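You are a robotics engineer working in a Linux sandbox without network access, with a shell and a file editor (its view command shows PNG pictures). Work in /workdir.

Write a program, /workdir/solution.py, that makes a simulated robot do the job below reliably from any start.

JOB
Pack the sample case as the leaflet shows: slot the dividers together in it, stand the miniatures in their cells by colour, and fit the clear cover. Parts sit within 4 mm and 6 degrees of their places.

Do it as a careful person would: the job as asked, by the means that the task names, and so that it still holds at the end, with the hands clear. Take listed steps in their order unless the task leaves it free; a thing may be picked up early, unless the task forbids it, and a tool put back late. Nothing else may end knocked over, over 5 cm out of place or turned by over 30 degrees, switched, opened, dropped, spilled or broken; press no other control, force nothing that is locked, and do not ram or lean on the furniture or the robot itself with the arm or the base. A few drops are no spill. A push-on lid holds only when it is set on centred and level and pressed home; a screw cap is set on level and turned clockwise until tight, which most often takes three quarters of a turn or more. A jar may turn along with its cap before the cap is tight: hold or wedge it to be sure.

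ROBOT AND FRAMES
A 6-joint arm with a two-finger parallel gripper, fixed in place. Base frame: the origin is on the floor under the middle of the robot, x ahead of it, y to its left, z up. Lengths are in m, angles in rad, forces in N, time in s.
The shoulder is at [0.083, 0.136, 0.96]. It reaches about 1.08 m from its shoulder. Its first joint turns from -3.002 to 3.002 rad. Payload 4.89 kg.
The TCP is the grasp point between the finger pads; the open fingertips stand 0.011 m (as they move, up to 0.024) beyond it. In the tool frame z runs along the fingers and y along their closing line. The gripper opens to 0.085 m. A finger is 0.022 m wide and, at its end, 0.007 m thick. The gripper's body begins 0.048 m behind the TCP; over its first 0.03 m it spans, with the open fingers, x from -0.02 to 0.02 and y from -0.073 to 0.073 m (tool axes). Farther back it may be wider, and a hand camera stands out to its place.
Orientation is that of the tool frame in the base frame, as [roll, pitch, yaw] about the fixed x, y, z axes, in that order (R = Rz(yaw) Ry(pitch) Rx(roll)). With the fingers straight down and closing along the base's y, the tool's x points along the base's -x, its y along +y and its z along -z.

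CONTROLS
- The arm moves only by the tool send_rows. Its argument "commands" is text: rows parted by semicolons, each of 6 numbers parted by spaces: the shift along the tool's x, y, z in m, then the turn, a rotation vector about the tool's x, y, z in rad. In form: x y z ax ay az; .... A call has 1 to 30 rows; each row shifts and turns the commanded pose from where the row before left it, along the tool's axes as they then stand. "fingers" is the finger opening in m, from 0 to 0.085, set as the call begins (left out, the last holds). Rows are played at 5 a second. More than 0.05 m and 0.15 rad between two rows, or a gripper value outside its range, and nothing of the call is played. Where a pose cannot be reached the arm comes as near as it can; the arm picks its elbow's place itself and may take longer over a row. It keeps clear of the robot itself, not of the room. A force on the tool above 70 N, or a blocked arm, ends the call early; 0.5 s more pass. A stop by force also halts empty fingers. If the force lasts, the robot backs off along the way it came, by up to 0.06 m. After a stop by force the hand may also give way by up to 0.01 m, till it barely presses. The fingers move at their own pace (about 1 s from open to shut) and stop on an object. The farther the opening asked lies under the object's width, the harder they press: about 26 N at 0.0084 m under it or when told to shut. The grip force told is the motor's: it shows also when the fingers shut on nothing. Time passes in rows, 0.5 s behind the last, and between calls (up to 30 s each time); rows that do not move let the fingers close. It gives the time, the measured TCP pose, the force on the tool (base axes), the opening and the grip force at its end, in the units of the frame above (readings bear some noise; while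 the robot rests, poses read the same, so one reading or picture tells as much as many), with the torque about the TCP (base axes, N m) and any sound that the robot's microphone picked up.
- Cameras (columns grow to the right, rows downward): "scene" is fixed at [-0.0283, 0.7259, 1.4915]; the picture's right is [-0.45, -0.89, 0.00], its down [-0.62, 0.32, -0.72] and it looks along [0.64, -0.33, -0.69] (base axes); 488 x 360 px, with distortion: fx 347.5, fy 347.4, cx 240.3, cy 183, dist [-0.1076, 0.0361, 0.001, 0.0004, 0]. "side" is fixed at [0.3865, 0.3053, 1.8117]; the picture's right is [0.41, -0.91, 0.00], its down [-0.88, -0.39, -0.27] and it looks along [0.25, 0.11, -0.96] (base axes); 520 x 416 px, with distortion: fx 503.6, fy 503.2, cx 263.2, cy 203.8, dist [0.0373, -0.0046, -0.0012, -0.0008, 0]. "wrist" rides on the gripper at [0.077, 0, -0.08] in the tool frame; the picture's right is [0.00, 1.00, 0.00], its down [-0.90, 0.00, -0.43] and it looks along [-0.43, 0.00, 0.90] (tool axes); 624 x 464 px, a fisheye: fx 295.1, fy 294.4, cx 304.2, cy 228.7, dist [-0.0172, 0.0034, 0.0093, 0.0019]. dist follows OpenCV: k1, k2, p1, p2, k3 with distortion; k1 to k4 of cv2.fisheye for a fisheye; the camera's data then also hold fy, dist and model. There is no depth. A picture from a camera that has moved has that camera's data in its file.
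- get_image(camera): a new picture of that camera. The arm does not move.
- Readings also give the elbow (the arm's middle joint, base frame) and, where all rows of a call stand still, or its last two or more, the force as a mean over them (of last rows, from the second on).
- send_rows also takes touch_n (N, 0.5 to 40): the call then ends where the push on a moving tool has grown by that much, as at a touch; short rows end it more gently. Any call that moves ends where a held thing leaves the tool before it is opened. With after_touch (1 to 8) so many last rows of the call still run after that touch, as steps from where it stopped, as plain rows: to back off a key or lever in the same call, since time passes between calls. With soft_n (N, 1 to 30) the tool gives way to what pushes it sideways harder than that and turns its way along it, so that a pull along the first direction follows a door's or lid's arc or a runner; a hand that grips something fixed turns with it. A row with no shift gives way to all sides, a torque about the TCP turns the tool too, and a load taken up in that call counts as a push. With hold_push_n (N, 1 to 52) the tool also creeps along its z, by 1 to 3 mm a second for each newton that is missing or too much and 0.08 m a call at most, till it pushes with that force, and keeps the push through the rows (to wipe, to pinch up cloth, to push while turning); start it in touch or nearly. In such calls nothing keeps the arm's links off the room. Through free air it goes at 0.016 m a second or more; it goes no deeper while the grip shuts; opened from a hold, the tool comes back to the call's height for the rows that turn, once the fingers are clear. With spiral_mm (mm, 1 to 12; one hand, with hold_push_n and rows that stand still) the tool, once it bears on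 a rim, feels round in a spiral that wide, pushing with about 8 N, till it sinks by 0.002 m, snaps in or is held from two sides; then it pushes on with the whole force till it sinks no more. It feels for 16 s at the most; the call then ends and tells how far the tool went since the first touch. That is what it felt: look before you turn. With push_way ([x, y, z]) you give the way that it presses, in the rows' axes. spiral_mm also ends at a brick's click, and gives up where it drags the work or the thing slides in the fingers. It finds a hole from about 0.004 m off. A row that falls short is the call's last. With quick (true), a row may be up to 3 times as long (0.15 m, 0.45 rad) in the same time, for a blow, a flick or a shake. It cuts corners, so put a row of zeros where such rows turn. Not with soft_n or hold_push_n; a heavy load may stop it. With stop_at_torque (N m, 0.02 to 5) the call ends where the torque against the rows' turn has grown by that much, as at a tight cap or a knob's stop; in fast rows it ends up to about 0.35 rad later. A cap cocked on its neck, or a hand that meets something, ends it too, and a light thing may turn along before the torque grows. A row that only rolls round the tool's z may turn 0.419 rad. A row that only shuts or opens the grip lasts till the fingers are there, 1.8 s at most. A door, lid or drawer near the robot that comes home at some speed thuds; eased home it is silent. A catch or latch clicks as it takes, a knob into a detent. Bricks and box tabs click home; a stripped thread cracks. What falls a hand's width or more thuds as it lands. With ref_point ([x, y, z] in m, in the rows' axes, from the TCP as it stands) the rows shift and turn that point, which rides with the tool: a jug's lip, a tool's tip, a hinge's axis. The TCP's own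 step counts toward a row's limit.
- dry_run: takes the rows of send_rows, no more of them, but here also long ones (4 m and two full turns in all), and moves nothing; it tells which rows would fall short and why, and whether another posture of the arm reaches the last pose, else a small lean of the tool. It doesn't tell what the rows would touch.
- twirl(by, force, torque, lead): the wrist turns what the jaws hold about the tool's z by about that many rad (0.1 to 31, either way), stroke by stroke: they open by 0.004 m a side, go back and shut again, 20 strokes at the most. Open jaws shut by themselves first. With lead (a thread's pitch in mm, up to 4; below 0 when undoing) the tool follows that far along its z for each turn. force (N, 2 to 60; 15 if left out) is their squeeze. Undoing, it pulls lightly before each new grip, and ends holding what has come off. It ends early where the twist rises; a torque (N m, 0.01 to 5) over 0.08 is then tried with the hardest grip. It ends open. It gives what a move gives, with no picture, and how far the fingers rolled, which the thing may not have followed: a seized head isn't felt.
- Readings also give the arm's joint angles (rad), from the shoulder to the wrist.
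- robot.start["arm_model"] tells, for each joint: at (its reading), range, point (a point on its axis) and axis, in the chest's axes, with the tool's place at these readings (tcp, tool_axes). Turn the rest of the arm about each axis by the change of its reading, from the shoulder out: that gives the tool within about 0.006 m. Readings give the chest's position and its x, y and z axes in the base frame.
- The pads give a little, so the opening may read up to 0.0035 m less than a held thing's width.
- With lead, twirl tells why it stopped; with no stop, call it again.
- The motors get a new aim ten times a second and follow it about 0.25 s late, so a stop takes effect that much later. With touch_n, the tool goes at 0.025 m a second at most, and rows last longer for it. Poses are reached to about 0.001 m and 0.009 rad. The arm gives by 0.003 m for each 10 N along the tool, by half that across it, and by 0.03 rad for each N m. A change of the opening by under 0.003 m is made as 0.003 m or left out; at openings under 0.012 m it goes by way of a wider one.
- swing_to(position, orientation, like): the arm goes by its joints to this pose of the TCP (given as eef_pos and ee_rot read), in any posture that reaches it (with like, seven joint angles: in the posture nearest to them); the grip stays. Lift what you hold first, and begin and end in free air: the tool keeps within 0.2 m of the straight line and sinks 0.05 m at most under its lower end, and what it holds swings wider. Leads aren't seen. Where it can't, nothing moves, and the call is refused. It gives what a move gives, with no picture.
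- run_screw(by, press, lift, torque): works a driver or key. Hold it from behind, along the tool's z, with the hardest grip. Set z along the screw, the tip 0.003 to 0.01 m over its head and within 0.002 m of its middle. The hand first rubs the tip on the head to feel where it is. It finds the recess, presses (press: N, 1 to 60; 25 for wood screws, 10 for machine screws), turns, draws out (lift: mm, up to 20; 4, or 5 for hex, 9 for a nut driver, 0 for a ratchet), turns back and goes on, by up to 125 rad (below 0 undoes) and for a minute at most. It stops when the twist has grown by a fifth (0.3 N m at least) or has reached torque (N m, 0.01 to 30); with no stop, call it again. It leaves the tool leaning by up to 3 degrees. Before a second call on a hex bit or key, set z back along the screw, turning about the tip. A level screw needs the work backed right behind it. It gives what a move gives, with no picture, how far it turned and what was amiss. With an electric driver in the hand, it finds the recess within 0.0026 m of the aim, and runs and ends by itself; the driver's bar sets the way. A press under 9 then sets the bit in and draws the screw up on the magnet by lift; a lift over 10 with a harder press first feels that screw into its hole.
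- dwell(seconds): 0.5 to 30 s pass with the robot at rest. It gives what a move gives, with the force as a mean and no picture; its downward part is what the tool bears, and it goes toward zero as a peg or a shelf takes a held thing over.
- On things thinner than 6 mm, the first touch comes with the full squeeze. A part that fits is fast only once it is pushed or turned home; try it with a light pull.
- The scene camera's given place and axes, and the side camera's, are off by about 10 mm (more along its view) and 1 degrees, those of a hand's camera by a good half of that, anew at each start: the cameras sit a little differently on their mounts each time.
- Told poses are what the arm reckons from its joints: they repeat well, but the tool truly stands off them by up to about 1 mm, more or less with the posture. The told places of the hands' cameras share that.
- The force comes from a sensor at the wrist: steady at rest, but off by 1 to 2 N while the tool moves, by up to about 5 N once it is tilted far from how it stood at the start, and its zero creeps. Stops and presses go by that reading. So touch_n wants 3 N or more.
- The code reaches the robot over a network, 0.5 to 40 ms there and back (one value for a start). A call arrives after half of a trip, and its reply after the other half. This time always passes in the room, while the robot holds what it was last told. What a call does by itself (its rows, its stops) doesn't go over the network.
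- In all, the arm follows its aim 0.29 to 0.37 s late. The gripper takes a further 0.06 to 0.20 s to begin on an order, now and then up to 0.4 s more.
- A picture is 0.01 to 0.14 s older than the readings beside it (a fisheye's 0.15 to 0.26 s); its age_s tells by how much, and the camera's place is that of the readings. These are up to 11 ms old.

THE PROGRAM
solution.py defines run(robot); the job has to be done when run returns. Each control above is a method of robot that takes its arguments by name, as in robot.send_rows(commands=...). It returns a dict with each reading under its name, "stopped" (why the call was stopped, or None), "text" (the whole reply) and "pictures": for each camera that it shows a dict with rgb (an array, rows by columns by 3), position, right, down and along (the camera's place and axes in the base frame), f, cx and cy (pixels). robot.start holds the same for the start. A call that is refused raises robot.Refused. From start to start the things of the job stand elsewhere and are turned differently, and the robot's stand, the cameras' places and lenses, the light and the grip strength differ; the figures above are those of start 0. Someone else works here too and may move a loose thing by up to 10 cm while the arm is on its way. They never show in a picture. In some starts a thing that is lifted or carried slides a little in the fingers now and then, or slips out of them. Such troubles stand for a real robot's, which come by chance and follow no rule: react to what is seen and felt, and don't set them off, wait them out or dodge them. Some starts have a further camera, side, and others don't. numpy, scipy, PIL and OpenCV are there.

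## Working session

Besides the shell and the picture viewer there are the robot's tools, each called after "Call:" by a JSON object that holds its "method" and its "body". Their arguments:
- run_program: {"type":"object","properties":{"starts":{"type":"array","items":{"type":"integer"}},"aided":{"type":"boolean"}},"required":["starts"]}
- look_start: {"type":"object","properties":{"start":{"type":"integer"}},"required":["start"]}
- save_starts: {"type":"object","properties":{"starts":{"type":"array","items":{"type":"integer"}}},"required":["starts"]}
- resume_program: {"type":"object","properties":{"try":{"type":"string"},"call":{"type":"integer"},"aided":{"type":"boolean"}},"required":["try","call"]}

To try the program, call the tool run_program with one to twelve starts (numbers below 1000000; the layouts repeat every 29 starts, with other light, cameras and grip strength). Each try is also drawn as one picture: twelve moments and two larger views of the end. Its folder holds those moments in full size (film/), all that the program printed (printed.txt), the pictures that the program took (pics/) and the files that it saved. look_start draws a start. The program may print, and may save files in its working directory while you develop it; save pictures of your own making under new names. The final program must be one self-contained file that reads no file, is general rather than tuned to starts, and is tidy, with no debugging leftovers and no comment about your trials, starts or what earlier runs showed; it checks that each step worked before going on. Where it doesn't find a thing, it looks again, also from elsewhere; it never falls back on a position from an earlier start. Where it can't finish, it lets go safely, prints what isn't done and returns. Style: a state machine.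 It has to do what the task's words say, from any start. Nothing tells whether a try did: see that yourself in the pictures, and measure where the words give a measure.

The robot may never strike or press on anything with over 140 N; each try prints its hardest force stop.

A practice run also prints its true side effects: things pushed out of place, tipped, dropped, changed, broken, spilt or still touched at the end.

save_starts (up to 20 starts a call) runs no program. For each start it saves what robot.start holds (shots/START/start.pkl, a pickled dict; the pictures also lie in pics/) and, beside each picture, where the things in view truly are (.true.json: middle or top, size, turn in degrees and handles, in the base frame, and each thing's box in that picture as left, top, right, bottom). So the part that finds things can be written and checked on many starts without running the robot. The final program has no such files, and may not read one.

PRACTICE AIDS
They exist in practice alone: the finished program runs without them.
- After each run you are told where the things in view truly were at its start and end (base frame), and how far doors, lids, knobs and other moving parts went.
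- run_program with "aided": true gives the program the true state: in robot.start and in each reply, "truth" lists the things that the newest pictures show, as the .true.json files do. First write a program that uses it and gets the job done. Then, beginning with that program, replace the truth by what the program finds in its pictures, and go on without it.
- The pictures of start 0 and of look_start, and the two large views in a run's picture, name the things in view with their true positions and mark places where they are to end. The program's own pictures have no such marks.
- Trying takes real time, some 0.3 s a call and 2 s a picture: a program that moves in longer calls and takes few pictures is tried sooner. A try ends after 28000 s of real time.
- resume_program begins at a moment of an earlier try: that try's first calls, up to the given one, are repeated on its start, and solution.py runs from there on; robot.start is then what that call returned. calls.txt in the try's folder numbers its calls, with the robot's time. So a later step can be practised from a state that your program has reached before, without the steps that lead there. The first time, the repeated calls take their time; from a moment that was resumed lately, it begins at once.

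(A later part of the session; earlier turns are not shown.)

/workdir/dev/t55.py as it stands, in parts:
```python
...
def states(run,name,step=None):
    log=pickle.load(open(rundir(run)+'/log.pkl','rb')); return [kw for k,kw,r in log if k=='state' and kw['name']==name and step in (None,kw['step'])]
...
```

Call:
{"method": "run_program", "body": {"starts": [68,72,73,74,75,76,77,78,80,81]}}

```text
start 68: the program ran to its end; ended at 639 s after 373 calls; force stops 0; side effects: none; picture: runs/031_start68/film.png
truly, at the start (base frame, m): sample case middle [0.556, 0.423, 0.767], turned 165.0 degrees; long divider middle [0.834, 0.34, 0.768], turned -45.0 degrees; long divider middle [0.855, 0.361, 0.768], turned -45.0 degrees; short divider middle [0.768, 0.279, 0.768], turned -45.0 degrees; short divider middle [0.792, 0.297, 0.768], turned -45.0 degrees; short divider middle [0.813, 0.319, 0.768], turned -45.0 degrees; red miniature middle [0.481, 0.604, 0.789], turned -19.0 degrees; red miniature middle [0.364, 0.691, 0.789], turned 76.0 degrees; red miniature middle [0.414, 0.644, 0.789], turned 147.0 degrees; blue miniature middle [0.219, 0.744, 0.789], turned -118.0 degrees; blue miniature middle [0.247, 0.53, 0.789], turned 15.0 degrees; blue miniature middle [0.468, 0.713, 0.789], turned 84.0 degrees; green miniature middle [0.28, 0.675, 0.789], turned 57.0 degrees; green miniature middle [0.533, 0.646, 0.789], turned 33.0 degrees; green miniature middle [0.417, 0.521, 0.789], turned -72.0 degrees; white miniature middle [0.414, 0.755, 0.789], turned -145.0 degrees
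truly, at the end (base frame, m): sample case middle [0.556, 0.423, 0.767], turned 165.0 degrees; long divider middle [0.55, 0.402, 0.77], turned -15.0 degrees; long divider middle [0.561, 0.444, 0.77], turned -15.0 degrees; short divider middle [0.556, 0.423, 0.77], turned 76.0 degrees; short divider middle [0.513, 0.434, 0.77], turned 76.0 degrees; short divider middle [0.598, 0.413, 0.77], turned 75.0 degrees; red miniature middle [0.482, 0.397, 0.797], turned -44.0 degrees; red miniature middle [0.505, 0.482, 0.797], turned 40.0 degrees; red miniature middle [0.492, 0.44, 0.797], turned 116.0 degrees; blue miniature middle [0.545, 0.47, 0.797], turned -166.0 degrees; blue miniature middle [0.523, 0.387, 0.797], turned -25.0 degrees; blue miniature middle [0.535, 0.43, 0.797], turned 54.0 degrees; green miniature middle [0.588, 0.46, 0.797], turned 16.0 degrees; green miniature middle [0.577, 0.418, 0.797], turned 9.0 degrees; green miniature middle [0.567, 0.375, 0.797], turned -97.0 degrees; white miniature middle [0.629, 0.449, 0.797], turned -180.0 degrees
drops {}
The case is packed and covered.
MB 284 calls 373 pics 67 real 627 repeats {'carry0': 2, 'carry1': 2, 'carry2': 2, 'carry3': 2, 'carry4': 2}

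start 72: the program ran to its end; ended at 668 s after 377 calls; force stops 0; side effects: none; picture: runs/031_start72/film.png
truly, at the start (base frame, m): sample case middle [0.59, 0.408, 0.767], turned -66.0 degrees; long divider middle [0.834, 0.269, 0.768], turned -45.0 degrees; long divider middle [0.856, 0.29, 0.768], turned -45.0 degrees; short divider middle [0.771, 0.205, 0.768], turned -45.0 degrees; short divider middle [0.792, 0.226, 0.768], turned -45.0 degrees; short divider middle [0.813, 0.247, 0.768], turned -45.0 degrees; red miniature middle [0.361, 0.643, 0.789], turned -3.0 degrees; red miniature middle [0.227, 0.641, 0.789], turned -92.0 degrees; red miniature middle [0.45, 0.506, 0.789], turned -95.0 degrees; blue miniature middle [0.153, 0.573, 0.789], turned 118.0 degrees; blue miniature middle [0.233, 0.499, 0.789], turned -129.0 degrees; blue miniature middle [0.512, 0.668, 0.789], turned -67.0 degrees; green miniature middle [0.26, 0.703, 0.789], turned 67.0 degrees; green miniature middle [0.544, 0.584, 0.789], turned -53.0 degrees; green miniature middle [0.405, 0.568, 0.789], turned -42.0 degrees; white miniature middle [0.414, 0.781, 0.789], turned -164.0 degrees
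truly, at the end (base frame, m): sample case middle [0.59, 0.409, 0.767], turned -65.0 degrees; long divider middle [0.569, 0.4, 0.77], turned 115.0 degrees; long divider middle [0.609, 0.418, 0.77], turned 115.0 degrees; short divider middle [0.59, 0.409, 0.77], turned 25.0 degrees; short divider middle [0.571, 0.449, 0.77], turned 24.0 degrees; short divider middle [0.608, 0.37, 0.77], turned 24.0 degrees; red miniature middle [0.563, 0.468, 0.797], turned -43.0 degrees; red miniature middle [0.603, 0.488, 0.797], turned -143.0 degrees; red miniature middle [0.522, 0.449, 0.797], turned -107.0 degrees; blue miniature middle [0.621, 0.448, 0.797], turned 62.0 degrees; blue miniature middle [0.581, 0.429, 0.797], turned -176.0 degrees; blue miniature middle [0.542, 0.41, 0.797], turned -98.0 degrees; green miniature middle [0.639, 0.407, 0.797], turned 18.0 degrees; green miniature middle [0.56, 0.371, 0.797], turned -78.0 degrees; green miniature middle [0.6, 0.39, 0.797], turned -76.0 degrees; white miniature middle [0.658, 0.367, 0.797], turned 155.0 degrees
drops {}
The case is packed and covered.
MB 286 calls 377 pics 69 real 626 repeats {'carry0': 2, 'carry1': 2, 'carry2': 2, 'carry3': 2, 'carry4': 2, 'approach16': 2, 'choose16': 2, 'approach17': 2, 'choose17': 2}

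start 73: the program ran to its end; ended at 744 s after 396 calls; force stops 0; side effects: none; picture: runs/031_start73/film.png
truly, at the start (base frame, m): sample case middle [0.648, 0.486, 0.767], turned -44.0 degrees; long divider middle [0.905, 0.41, 0.768], turned -45.0 degrees; long divider middle [0.926, 0.431, 0.768], turned -45.0 degrees; short divider middle [0.841, 0.346, 0.768], turned -45.0 degrees; short divider middle [0.863, 0.368, 0.768], turned -45.0 degrees; short divider middle [0.884, 0.389, 0.768], turned -45.0 degrees; red miniature middle [0.447, 0.859, 0.789], turned 71.0 degrees; red miniature middle [0.352, 0.738, 0.789], turned 44.0 degrees; red miniature middle [0.493, 0.568, 0.789], turned 93.0 degrees; blue miniature middle [0.22, 0.723, 0.789], turned -120.0 degrees; blue miniature middle [0.316, 0.662, 0.789], turned 180.0 degrees; blue miniature middle [0.53, 0.781, 0.789], turned -31.0 degrees; green miniature middle [0.264, 0.793, 0.789], turned -147.0 degrees; green miniature middle [0.632, 0.691, 0.789], turned 95.0 degrees; green miniature middle [0.535, 0.705, 0.789], turned -130.0 degrees; white miniature middle [0.479, 0.952, 0.789], turned 132.0 degrees
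truly, at the end (base frame, m): sample case middle [0.649, 0.486, 0.767], turned -44.0 degrees; long divider middle [0.634, 0.47, 0.77], turned -44.0 degrees; long divider middle [0.665, 0.502, 0.77], turned -44.0 degrees; short divider middle [0.65, 0.486, 0.77], turned 46.0 degrees; short divider middle [0.618, 0.516, 0.77], turned 46.0 degrees; short divider middle [0.681, 0.455, 0.77], turned 46.0 degrees; red miniature middle [0.632, 0.564, 0.797], turned 37.0 degrees; red miniature middle [0.602, 0.532, 0.797], turned 6.0 degrees; red miniature middle [0.572, 0.499, 0.797], turned 72.0 degrees; blue miniature middle [0.664, 0.533, 0.797], turned -167.0 degrees; blue miniature middle [0.634, 0.501, 0.797], turned 142.0 degrees; blue miniature middle [0.603, 0.471, 0.797], turned -58.0 degrees; green miniature middle [0.696, 0.502, 0.797], turned 168.0 degrees; green miniature middle [0.635, 0.439, 0.797], turned 75.0 degrees; green miniature middle [0.667, 0.472, 0.797], turned -155.0 degrees; white miniature middle [0.728, 0.473, 0.797], turned 97.0 degrees
drops {}
The case is packed and covered.
MB 349 calls 396 pics 77 real 675 repeats {'carry0': 2, 'carry1': 2, 'carry2': 2, 'carry3': 2, 'carry4': 2, 'choose16': 2}

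start 74: the program ran to its end; ended at 761 s after 415 calls; force stops 0; side effects: none; picture: runs/031_start74/film.png
truly, at the start (base frame, m): sample case middle [0.572, 0.513, 0.767], turned 8.0 degrees; long divider middle [0.905, 0.41, 0.768], turned -45.0 degrees; long divider middle [0.931, 0.427, 0.768], turned -45.0 degrees; short divider middle [0.841, 0.346, 0.768], turned -45.0 degrees; short divider middle [0.863, 0.368, 0.768], turned -45.0 degrees; short divider middle [0.884, 0.389, 0.768], turned -45.0 degrees; red miniature middle [0.467, 0.779, 0.789], turned -148.0 degrees; red miniature middle [0.296, 0.817, 0.789], turned 125.0 degrees; red miniature middle [0.477, 0.676, 0.789], turned -52.0 degrees; blue miniature middle [0.317, 0.699, 0.789], turned -150.0 degrees; blue miniature middle [0.31, 0.566, 0.789], turned 150.0 degrees; blue miniature middle [0.627, 0.822, 0.789], turned 5.0 degrees; green miniature middle [0.354, 0.773, 0.789], turned 104.0 degrees; green miniature middle [0.599, 0.747, 0.789], turned -26.0 degrees; green miniature middle [0.447, 0.625, 0.789], turned -53.0 degrees; white miniature middle [0.476, 0.862, 0.789], turned -161.0 degrees
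truly, at the end (base frame, m): sample case middle [0.575, 0.514, 0.767], turned 8.0 degrees; long divider middle [0.578, 0.492, 0.77], turned 8.0 degrees; long divider middle [0.572, 0.536, 0.77], turned 8.0 degrees; short divider middle [0.575, 0.514, 0.77], turned 98.0 degrees; short divider middle [0.531, 0.508, 0.77], turned 98.0 degrees; short divider middle [0.618, 0.52, 0.77], turned 98.0 degrees; red miniature middle [0.51, 0.505, 0.797], turned -171.0 degrees; red miniature middle [0.503, 0.549, 0.797], turned 93.0 degrees; red miniature middle [0.517, 0.462, 0.797], turned -72.0 degrees; blue miniature middle [0.554, 0.512, 0.797], turned 179.0 degrees; blue miniature middle [0.561, 0.468, 0.797], turned 122.0 degrees; blue miniature middle [0.547, 0.554, 0.797], turned -5.0 degrees; green miniature middle [0.591, 0.563, 0.797], turned 73.0 degrees; green miniature middle [0.597, 0.517, 0.797], turned -42.0 degrees; green miniature middle [0.604, 0.473, 0.797], turned -88.0 degrees; white miniature middle [0.634, 0.567, 0.797], turned 173.0 degrees
drops {}
The case is packed and covered.
MB 327 calls 415 pics 80 real 705 repeats {'carry0': 2, 'carry1': 3, 'square_up1': 2, 'slot_in1': 2, 'carry2': 2, 'carry3': 2, 'carry4': 2, 'approach10': 2, 'take10': 2, 'carry10': 2, 'choose10': 2, 'approach16': 2, 'choose16': 2}

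start 75: the program ran to its end; ended at 693 s after 389 calls; force stops 0; side effects: none; picture: runs/031_start75/film.png
truly, at the start (base frame, m): sample case middle [0.666, 0.573, 0.767], turned -131.0 degrees; long divider middle [0.87, 0.446, 0.768], turned -45.0 degrees; long divider middle [0.891, 0.467, 0.768], turned -45.0 degrees; short divider middle [0.806, 0.382, 0.768], turned -45.0 degrees; short divider middle [0.827, 0.403, 0.768], turned -45.0 degrees; short divider middle [0.848, 0.425, 0.768], turned -45.0 degrees; red miniature middle [0.427, 0.752, 0.789], turned -93.0 degrees; red miniature middle [0.298, 0.86, 0.789], turned -46.0 degrees; red miniature middle [0.496, 0.715, 0.789], turned -58.0 degrees; blue miniature middle [0.2, 0.753, 0.789], turned -124.0 degrees; blue miniature middle [0.294, 0.633, 0.789], turned -66.0 degrees; blue miniature middle [0.517, 0.869, 0.789], turned -56.0 degrees; green miniature middle [0.303, 0.776, 0.789], turned -36.0 degrees; green miniature middle [0.529, 0.615, 0.789], turned -95.0 degrees; green miniature middle [0.46, 0.456, 0.789], turned -2.0 degrees; white miniature middle [0.474, 0.92, 0.789], turned 38.0 degrees
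truly, at the end (base frame, m): sample case middle [0.668, 0.573, 0.767], turned -130.0 degrees; long divider middle [0.651, 0.588, 0.77], turned 50.0 degrees; long divider middle [0.684, 0.559, 0.77], turned 50.0 degrees; short divider middle [0.639, 0.54, 0.77], turned -40.0 degrees; short divider middle [0.667, 0.573, 0.77], turned -40.0 degrees; short divider middle [0.696, 0.606, 0.77], turned -41.0 degrees; red miniature middle [0.709, 0.624, 0.797], turned -123.0 degrees; red miniature middle [0.743, 0.595, 0.797], turned -86.0 degrees; red miniature middle [0.677, 0.652, 0.797], turned -83.0 degrees; blue miniature middle [0.716, 0.562, 0.797], turned -169.0 degrees; blue miniature middle [0.681, 0.59, 0.797], turned -101.0 degrees; blue miniature middle [0.648, 0.619, 0.797], turned -84.0 degrees; green miniature middle [0.687, 0.53, 0.797], turned -74.0 degrees; green miniature middle [0.62, 0.585, 0.797], turned -113.0 degrees; green miniature middle [0.654, 0.556, 0.797], turned -16.0 degrees; white miniature middle [0.659, 0.495, 0.797], turned -8.0 degrees
drops {}
The case is packed and covered.
MB 315 calls 389 pics 76 real 644 repeats {'carry0': 2, 'approach1': 2, 'choose1': 3, 'carry1': 2, 'carry2': 2, 'carry3': 2, 'carry4': 2}

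start 76: the program ran to its end; ended at 650 s after 376 calls; force stops 0; side effects: none; picture: runs/031_start76/film.png
truly, at the start (base frame, m): sample case middle [0.632, 0.48, 0.767], turned -122.0 degrees; long divider middle [0.851, 0.394, 0.768], turned -45.0 degrees; long divider middle [0.889, 0.397, 0.768], turned -45.0 degrees; short divider middle [0.806, 0.311, 0.768], turned -45.0 degrees; short divider middle [0.827, 0.332, 0.768], turned -45.0 degrees; short divider middle [0.849, 0.354, 0.768], turned -45.0 degrees; red miniature middle [0.413, 0.665, 0.789], turned -16.0 degrees; red miniature middle [0.256, 0.683, 0.789], turned 165.0 degrees; red miniature middle [0.55, 0.61, 0.789], turned -37.0 degrees; blue miniature middle [0.218, 0.619, 0.789], turned 16.0 degrees; blue miniature middle [0.305, 0.555, 0.789], turned -86.0 degrees; blue miniature middle [0.534, 0.787, 0.789], turned -19.0 degrees; green miniature middle [0.347, 0.714, 0.789], turned -39.0 degrees; green miniature middle [0.506, 0.723, 0.789], turned 13.0 degrees; green miniature middle [0.449, 0.557, 0.789], turned 147.0 degrees; white miniature middle [0.42, 0.831, 0.789], turned -23.0 degrees
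truly, at the end (base frame, m): sample case middle [0.634, 0.48, 0.767], turned -122.0 degrees; long divider middle [0.616, 0.492, 0.77], turned 58.0 degrees; long divider middle [0.653, 0.469, 0.77], turned 58.0 degrees; short divider middle [0.634, 0.48, 0.77], turned -32.0 degrees; short divider middle [0.657, 0.517, 0.77], turned -33.0 degrees; short divider middle [0.611, 0.443, 0.77], turned -33.0 degrees; red miniature middle [0.669, 0.537, 0.797], turned -50.0 degrees; red miniature middle [0.708, 0.513, 0.797], turned 119.0 degrees; red miniature middle [0.632, 0.559, 0.797], turned -60.0 degrees; blue miniature middle [0.684, 0.476, 0.797], turned -31.0 degrees; blue miniature middle [0.647, 0.499, 0.797], turned -124.0 degrees; blue miniature middle [0.61, 0.523, 0.797], turned -50.0 degrees; green miniature middle [0.661, 0.438, 0.797], turned -78.0 degrees; green miniature middle [0.622, 0.461, 0.797], turned -17.0 degrees; green miniature middle [0.586, 0.485, 0.797], turned 120.0 degrees; white miniature middle [0.636, 0.401, 0.797], turned -62.0 degrees
drops {}
The case is packed and covered.
MB 287 calls 376 pics 68 real 627 repeats {'carry0': 2, 'carry1': 2, 'carry2': 2, 'carry3': 2, 'carry4': 2, 'approach13': 2, 'choose13': 2}

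start 77: the program ran to its end; ended at 646 s after 373 calls; force stops 0; side effects: none; picture: runs/031_start77/film.png
truly, at the start (base frame, m): sample case middle [0.514, 0.395, 0.767], turned -165.0 degrees; long divider middle [0.799, 0.304, 0.768], turned -45.0 degrees; long divider middle [0.82, 0.326, 0.768], turned -45.0 degrees; short divider middle [0.735, 0.241, 0.768], turned -45.0 degrees; short divider middle [0.757, 0.262, 0.768], turned -45.0 degrees; short divider middle [0.778, 0.283, 0.768], turned -45.0 degrees; red miniature middle [0.294, 0.687, 0.789], turned 38.0 degrees; red miniature middle [0.142, 0.678, 0.789], turned -176.0 degrees; red miniature middle [0.488, 0.652, 0.789], turned -44.0 degrees; blue miniature middle [0.176, 0.626, 0.789], turned -41.0 degrees; blue miniature middle [0.192, 0.528, 0.789], turned 105.0 degrees; blue miniature middle [0.396, 0.674, 0.789], turned -36.0 degrees; green miniature middle [0.229, 0.757, 0.789], turned 103.0 degrees; green miniature middle [0.404, 0.503, 0.789], turned -113.0 degrees; green miniature middle [0.326, 0.566, 0.789], turned -67.0 degrees; white miniature middle [0.432, 0.739, 0.789], turned -179.0 degrees
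truly, at the end (base frame, m): sample case middle [0.513, 0.395, 0.767], turned -164.0 degrees; long divider middle [0.519, 0.374, 0.77], turned 16.0 degrees; long divider middle [0.507, 0.416, 0.77], turned 16.0 degrees; short divider middle [0.513, 0.395, 0.77], turned 106.0 degrees; short divider middle [0.471, 0.383, 0.77], turned 106.0 degrees; short divider middle [0.556, 0.407, 0.77], turned 106.0 degrees; red miniature middle [0.451, 0.378, 0.797], turned -2.0 degrees; red miniature middle [0.439, 0.421, 0.797], turned 133.0 degrees; red miniature middle [0.463, 0.335, 0.797], turned -71.0 degrees; blue miniature middle [0.483, 0.432, 0.797], turned -89.0 degrees; blue miniature middle [0.493, 0.392, 0.797], turned 60.0 degrees; blue miniature middle [0.505, 0.348, 0.797], turned -69.0 degrees; green miniature middle [0.523, 0.445, 0.797], turned 57.0 degrees; green miniature middle [0.547, 0.36, 0.797], turned -138.0 degrees; green miniature middle [0.535, 0.401, 0.797], turned -101.0 degrees; white miniature middle [0.576, 0.413, 0.797], turned 149.0 degrees
drops {}
The case is packed and covered.
MB 288 calls 373 pics 69 real 609 repeats {'carry0': 2, 'carry1': 2, 'carry2': 2, 'carry3': 2, 'carry4': 2, 'approach15': 2, 'choose15': 2, 'approach17': 2, 'choose17': 2}

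start 78: the program ran to its end; ended at 741 s after 416 calls; force stops 0; side effects: none; picture: runs/031_start78/film.png
truly, at the start (base frame, m): sample case middle [0.623, 0.483, 0.767], turned -53.0 degrees; long divider middle [0.905, 0.41, 0.768], turned -45.0 degrees; long divider middle [0.926, 0.432, 0.768], turned -45.0 degrees; short divider middle [0.841, 0.347, 0.768], turned -45.0 degrees; short divider middle [0.863, 0.368, 0.768], turned -45.0 degrees; short divider middle [0.884, 0.389, 0.768], turned -45.0 degrees; red miniature middle [0.412, 0.78, 0.789], turned 24.0 degrees; red miniature middle [0.283, 0.808, 0.789], turned -37.0 degrees; red miniature middle [0.478, 0.719, 0.789], turned 11.0 degrees; blue miniature middle [0.326, 0.728, 0.789], turned 64.0 degrees; blue miniature middle [0.288, 0.656, 0.789], turned 0.0 degrees; blue miniature middle [0.54, 0.753, 0.789], turned 10.0 degrees; green miniature middle [0.36, 0.856, 0.789], turned -144.0 degrees; green miniature middle [0.68, 0.635, 0.789], turned -168.0 degrees; green miniature middle [0.505, 0.621, 0.789], turned -62.0 degrees; white miniature middle [0.531, 0.867, 0.789], turned -90.0 degrees
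truly, at the end (base frame, m): sample case middle [0.623, 0.484, 0.767], turned -52.0 degrees; long divider middle [0.605, 0.47, 0.77], turned 128.0 degrees; long divider middle [0.64, 0.497, 0.77], turned 128.0 degrees; short divider middle [0.649, 0.449, 0.77], turned 38.0 degrees; short divider middle [0.623, 0.484, 0.77], turned 38.0 degrees; short divider middle [0.596, 0.518, 0.77], turned 38.0 degrees; red miniature middle [0.583, 0.537, 0.797], turned -4.0 degrees; red miniature middle [0.618, 0.564, 0.797], turned -73.0 degrees; red miniature middle [0.548, 0.509, 0.797], turned -11.0 degrees; blue miniature middle [0.644, 0.53, 0.797], turned 32.0 degrees; blue miniature middle [0.61, 0.501, 0.797], turned -34.0 degrees; blue miniature middle [0.576, 0.474, 0.797], turned -14.0 degrees; green miniature middle [0.672, 0.495, 0.797], turned -177.0 degrees; green miniature middle [0.602, 0.44, 0.797], turned 169.0 degrees; green miniature middle [0.638, 0.467, 0.797], turned -93.0 degrees; white miniature middle [0.699, 0.459, 0.797], turned -128.0 degrees
drops {}
The case is packed and covered.
MB 355 calls 416 pics 87 real 711 repeats {'carry0': 2, 'carry1': 2, 'carry2': 2, 'carry3': 2, 'choose4': 2, 'carry4': 2, 'approach13': 2, 'choose13': 2, 'approach15': 2, 'take15': 2, 'carry15': 2, 'choose15': 2}

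start 80: the program ran to its end; ended at 704 s after 413 calls; force stops 0; side effects: none; picture: runs/031_start80/film.png
truly, at the start (base frame, m): sample case middle [0.577, 0.393, 0.767], turned -137.0 degrees; long divider middle [0.795, 0.309, 0.768], turned -45.0 degrees; long divider middle [0.82, 0.326, 0.768], turned -45.0 degrees; short divider middle [0.735, 0.241, 0.768], turned -45.0 degrees; short divider middle [0.757, 0.262, 0.768], turned -45.0 degrees; short divider middle [0.778, 0.283, 0.768], turned -45.0 degrees; red miniature middle [0.339, 0.639, 0.789], turned -49.0 degrees; red miniature middle [0.187, 0.681, 0.789], turned -131.0 degrees; red miniature middle [0.429, 0.526, 0.789], turned -48.0 degrees; blue miniature middle [0.217, 0.598, 0.789], turned 14.0 degrees; blue miniature middle [0.316, 0.438, 0.789], turned -21.0 degrees; blue miniature middle [0.363, 0.574, 0.789], turned 150.0 degrees; green miniature middle [0.38, 0.71, 0.789], turned -130.0 degrees; green miniature middle [0.496, 0.632, 0.789], turned -150.0 degrees; green miniature middle [0.411, 0.355, 0.789], turned 160.0 degrees; white miniature middle [0.421, 0.832, 0.789], turned -164.0 degrees
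truly, at the end (base frame, m): sample case middle [0.577, 0.392, 0.767], turned -138.0 degrees; long divider middle [0.563, 0.409, 0.77], turned 42.0 degrees; long divider middle [0.592, 0.376, 0.77], turned 42.0 degrees; short divider middle [0.577, 0.393, 0.77], turned -47.0 degrees; short divider middle [0.61, 0.422, 0.77], turned -48.0 degrees; short divider middle [0.545, 0.363, 0.77], turned -48.0 degrees; red miniature middle [0.626, 0.437, 0.797], turned -88.0 degrees; red miniature middle [0.655, 0.405, 0.797], turned 177.0 degrees; red miniature middle [0.596, 0.469, 0.797], turned -75.0 degrees; blue miniature middle [0.624, 0.376, 0.797], turned -34.0 degrees; blue miniature middle [0.593, 0.408, 0.797], turned -53.0 degrees; blue miniature middle [0.565, 0.439, 0.797], turned 115.0 degrees; green miniature middle [0.592, 0.346, 0.797], turned -164.0 degrees; green miniature middle [0.561, 0.378, 0.797], turned -178.0 degrees; green miniature middle [0.532, 0.409, 0.797], turned 142.0 degrees; white miniature middle [0.558, 0.315, 0.797], turned 157.0 degrees
drops {}
The case is packed and covered.
MB 339 calls 413 pics 80 real 660 repeats {'carry0': 2, 'carry1': 2, 'carry2': 2, 'carry3': 2, 'carry4': 2, 'approach10': 2, 'choose10': 2, 'approach12': 2, 'choose12': 2, 'approach13': 2, 'take13': 2, 'carry13': 2, 'choose13': 2}

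start 81: the program ran to its end; ended at 806 s after 447 calls; force stops 0; side effects: none; picture: runs/031_start81/film.png
truly, at the start (base frame, m): sample case middle [0.632, 0.396, 0.767], turned -38.0 degrees; long divider middle [0.87, 0.304, 0.768], turned -45.0 degrees; long divider middle [0.891, 0.325, 0.768], turned -45.0 degrees; short divider middle [0.806, 0.24, 0.768], turned -45.0 degrees; short divider middle [0.827, 0.262, 0.768], turned -45.0 degrees; short divider middle [0.849, 0.283, 0.768], turned -45.0 degrees; red miniature middle [0.439, 0.657, 0.789], turned 176.0 degrees; red miniature middle [0.245, 0.639, 0.789], turned 46.0 degrees; red miniature middle [0.521, 0.547, 0.789], turned -61.0 degrees; blue miniature middle [0.167, 0.639, 0.789], turned 45.0 degrees; blue miniature middle [0.242, 0.539, 0.789], turned 0.0 degrees; blue miniature middle [0.511, 0.706, 0.789], turned -49.0 degrees; green miniature middle [0.293, 0.695, 0.789], turned 60.0 degrees; green miniature middle [0.547, 0.619, 0.789], turned 39.0 degrees; green miniature middle [0.45, 0.428, 0.789], turned 97.0 degrees; white miniature middle [0.496, 0.83, 0.789], turned -45.0 degrees
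truly, at the end (base frame, m): sample case middle [0.634, 0.396, 0.767], turned -37.0 degrees; long divider middle [0.621, 0.379, 0.77], turned -38.0 degrees; long divider middle [0.647, 0.414, 0.77], turned -38.0 degrees; short divider middle [0.634, 0.396, 0.77], turned 53.0 degrees; short divider middle [0.599, 0.423, 0.77], turned 52.0 degrees; short divider middle [0.668, 0.369, 0.77], turned 52.0 degrees; red miniature middle [0.582, 0.437, 0.797], turned 139.0 degrees; red miniature middle [0.609, 0.472, 0.797], turned 9.0 degrees; red miniature middle [0.555, 0.402, 0.797], turned -88.0 degrees; blue miniature middle [0.644, 0.445, 0.797], turned -13.0 degrees; blue miniature middle [0.617, 0.409, 0.797], turned -49.0 degrees; blue miniature middle [0.591, 0.375, 0.797], turned -84.0 degrees; green miniature middle [0.652, 0.383, 0.797], turned 11.0 degrees; green miniature middle [0.624, 0.348, 0.797], turned 10.0 degrees; green miniature middle [0.678, 0.419, 0.797], turned 72.0 degrees; white miniature middle [0.711, 0.391, 0.797], turned -86.0 degrees
drops {}
The case is packed and covered.
MB 412 calls 447 pics 106 real 788 repeats {'carry0': 2, 'approach1': 2, 'choose1': 2, 'carry1': 2, 'carry2': 2, 'carry3': 2, 'carry4': 2, 'approach12': 2, 'choose12': 2, 'choose13': 2, 'survey16': 2, 'take_stock16': 2, 'inspect16': 2, 'choose16': 3}
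```

```bash
cd /workdir/runs; ls 031_start81 031_start81/film; du -sh . ; df -h /workdir | tail -1; cat /workdir/dev/n.sh; for r in 031_start81 031_start73 031_start78 031_start75; do echo == $r; grep "^STATE" $r/notes.txt | awk '{printf "%s%s ",$2,$3}' | sed -e 's/approach[0-9]* take[0-9]* carry[0-9]* stand_in[0-9]* check_miniature\([0-9]*\) choose[0-9]*/[\1]/g' -e 's/approach[0-9]* take[0-9]* carry[0-9]* square_up[0-9]* carry[0-9]* slot_in[0-9]* press_divider\([0-9]*\) choose[0-9]*/[\1]/g'; echo; done
```

```text
031_start81:
calls.txt
film
film.png
log.pkl
notes.txt
pics
printed.txt
solution.py

031_start81/film:
00_0s.png
01_45s.png
02_68s.png
03_106s.png
04_147s.png
05_183s.png
06_255s.png
07_317s.png
08_446s.png
09_617s.png
10_688s.png
11_806s.png
19G	.
/dev/vda        252G   21G   61G  25% /
#!/bin/sh
# usage: n.sh run 'start pattern' count [occurrence]
awk -v p="$2" -v n="$3" -v o="${4:-1}" '$0~p && !f {k++; if(k==o) f=1} f && c<n {print; c++}' /workdir/runs/$1/notes.txt | sed -e 's/stopped in row \([0-9]*\): the force on the tool changed.*/TOUCH r\1/' -e "s/{'touch_n': \([0-9.]*\)}/t\1/" -e 's/  */ /g' | cut -c1-150
== 031_start81
surveyNone calibrateNone take_stockNone seek_rackNone read_rackNone chooseNone [0] approach1 choose1 [1] [2] [3] [4] [5] [6] [7] [8] [9] [10] [11] approach12 choose12 [12] survey13 take_stock13 inspect13 choose13 [13] [14] [15] survey16 take_stock16 inspect16 choose16 survey16 take_stock16 inspect16 choose16 [16] approach17 take17 carry17 fit_cover17 press_cover17 choose17 
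== 031_start73
surveyNone calibrateNone take_stockNone seek_rackNone read_rackNone chooseNone [0] [1] [2] [3] [4] [5] [6] [7] [8] [9] [10] [11] [12] [13] [14] [15] survey16 take_stock16 inspect16 choose16 [16] approach17 take17 carry17 fit_cover17 press_cover17 choose17 
== 031_start78
surveyNone calibrateNone take_stockNone seek_rackNone read_rackNone chooseNone [0] [1] [2] [3] survey4 take_stock4 read_rack4 choose4 [4] [5] [6] [7] [8] [9] [10] [11] [12] approach13 choose13 [13] [14] approach15 take15 carry15 recover15 survey15 take_stock15 inspect15 choose15 [15] [16] approach17 take17 carry17 fit_cover17 press_cover17 choose17 
== 031_start75
surveyNone calibrateNone take_stockNone seek_rackNone read_rackNone chooseNone [0] approach1 choose1 survey1 take_stock1 read_rack1 choose1 [1] [2] [3] [4] [5] [6] [7] [8] [9] [10] [11] [12] [13] [14] [15] [16] approach17 take17 carry17 fit_cover17 press_cover17 choose17 
```

```bash
cd /workdir/dev; grep -v "^  #\|PIC" ../runs/031_start81/notes.txt | awk '/STATE take_stock/{f=1} /STATE (choose|seek)/{f=0} f' | cut -c1-150; cat > t66.py <<'EOF'
from t55 import *
run=sys.argv[1]
for st in states(run,'choose'):
    print(st['step'],[(k[0],*np.round(p[0][:2]*1e3).astype(int).tolist())+(('A',) if a else ()) for k,p,a in st['loose'] if k==sys.argv[2]])
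EOF
python3 t66.py 031_start81 white | uniq -f1
```

```text
STATE take_stock None None
    fit [] 0.95 302 [ 0.1 -0.1  0.   0.   0.  -0.9] sp [0.18 0.17]
    fit [] 0.95 302 [ 0.1 -0.1  0.   0.   0.  -0.9] sp [0.18 0.17]
    fit cover 0.72 814 [  0.8  -0.3  -0.7  -9.8 -10.4   9.5] sp [0.27 0.2 ]
    minis [('r', (-9.2, 140.3)), ('w', (-164.2, -12.5)), ('g', (16.6, 211.8))] 10
    minis [('r', (-9.2, 135.7)), ('w', (-165.0, -13.5)), ('g', (18.3, 199.8))] 10
STATE take_stock 13 green
    fit [] 0.95 431 [-0.2 -0.1  0.   0.   0.   1.4] sp [0.15 0.13]
    fit [] 0.95 431 [-0.2 -0.1  0.   0.   0.   1.4] sp [0.15 0.13]
    fit cover 0.86 713 [ 0.4  0.4  0.7 -7.  -7.9  7.1] sp [0.29 0.19]
    minis [('r', (26.3, -4.7)), ('r', (53.5, 31.7)), ('b', (62.2, -32.1))] 11
    minis [('r', (25.1, -5.1)), ('r', (51.5, 29.8)), ('b', (60.3, -31.7))] 11
STATE inspect 13 green
    fit [] 0.95 1066 [ 0.1  0.3  0.   0.   0.  -2.2] sp [0.05 0.05]
    fit [] 0.95 1066 [ 0.1  0.3  0.   0.   0.  -2.2] sp [0.05 0.05]
    minis [('b', (-17.3, 13.2)), ('g', (17.6, -13.8)), ('b', (-42.9, -21.1))] 8
    minis [('r', (-51.7, 40.9)), ('r', (-78.9, 6.3)), ('r', (-23.0, 79.9))] 3
    minis [('b', (-17.3, 13.2)), ('g', (17.6, -13.8)), ('b', (-42.9, -21.1))] 8
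STATE take_stock 16 white
    fit [] 0.93 293 [-0.1 -0.1  0.   0.   0.   1.2] sp [0.17 0.15]
    fit [] 0.93 293 [-0.1 -0.1  0.   0.   0.   1.2] sp [0.17 0.15]
    fit cover 0.75 875 [  0.5  -0.4  -0.6 -11.5 -10.1   7. ] sp [0.25 0.19]
    minis [('r', (26.4, -4.4)), ('r', (53.2, 32.0)), ('b', (62.0, -31.9))] 11
    minis [('r', (25.3, -4.9)), ('r', (52.2, 29.8)), ('b', (60.2, -31.6))] 11
STATE inspect 16 white
    fit [] 0.93 874 [ 0.1 -0.1  0.   0.   0.  -0.3] sp [0.06 0.05]
    fit [] 0.93 874 [ 0.1 -0.1  0.   0.   0.  -0.3] sp [0.06 0.05]
    minis [('b', (-17.5, 13.0)), ('g', (17.7, -13.9)), ('b', (-42.8, -21.3))] 11
    minis [('g', (18.3, -11.0)), ('g', (-11.1, -48.2)), ('b', (13.3, 48.7))] 7
    minis [('b', (-17.5, 13.0)), ('g', (17.7, -13.9)), ('b', (-42.8, -21.3))] 11
STATE take_stock 16 white
    fit [] 0.91 552 [-0.1  0.3  0.   0.   0.  -0.6] sp [0.12 0.11]
    fit [] 0.91 552 [-0.1  0.3  0.   0.   0.  -0.6] sp [0.12 0.11]
    fit cover 0.78 1010 [-0.2  0.7  0.8  8.8  5.5  8.4] sp [0.14 0.13]
    minis [('r', (24.2, -6.8)), ('r', (51.5, 29.6)), ('b', (60.9, -31.2))] 12
    minis [('r', (25.2, -4.4)), ('r', (51.7, 31.0)), ('b', (60.6, -32.3))] 12
STATE inspect 16 white
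    fit [] 0.90 830 [ 0.1 -0.3  0.   0.   0.   0.3] sp [0.07 0.06]
    fit [] 0.90 830 [ 0.1 -0.3  0.   0.   0.   0.3] sp [0.07 0.06]
    minis [('b', (-17.2, 13.2)), ('g', (17.9, -13.7)), ('b', (-43.0, -21.5))] 11
    minis [('b', (-14.8, 13.1)), ('g', (19.5, -12.2)), ('b', (-42.5, -20.4))] 9
    minis [('b', (-17.2, 13.2)), ('g', (17.9, -13.7)), ('b', (-43.0, -21.5))] 11
None [('w', 366, 394), ('w', 382, 579)]
5 [('w', 382, 578), ('w', 366, 394)]
6 [('w', 383, 579), ('w', 366, 394)]
7 [('w', 366, 578), ('w', 366, 394)]
12 [('w', 370, 583), ('w', 366, 394)]
13 [('w', 366, 394), ('w', 382, 579)]
13 [('w', 367, 394), ('w', 382, 579)]
14 [('w', 382, 579)]
15 []
16 [('w', 496, 829)]
16 []
```

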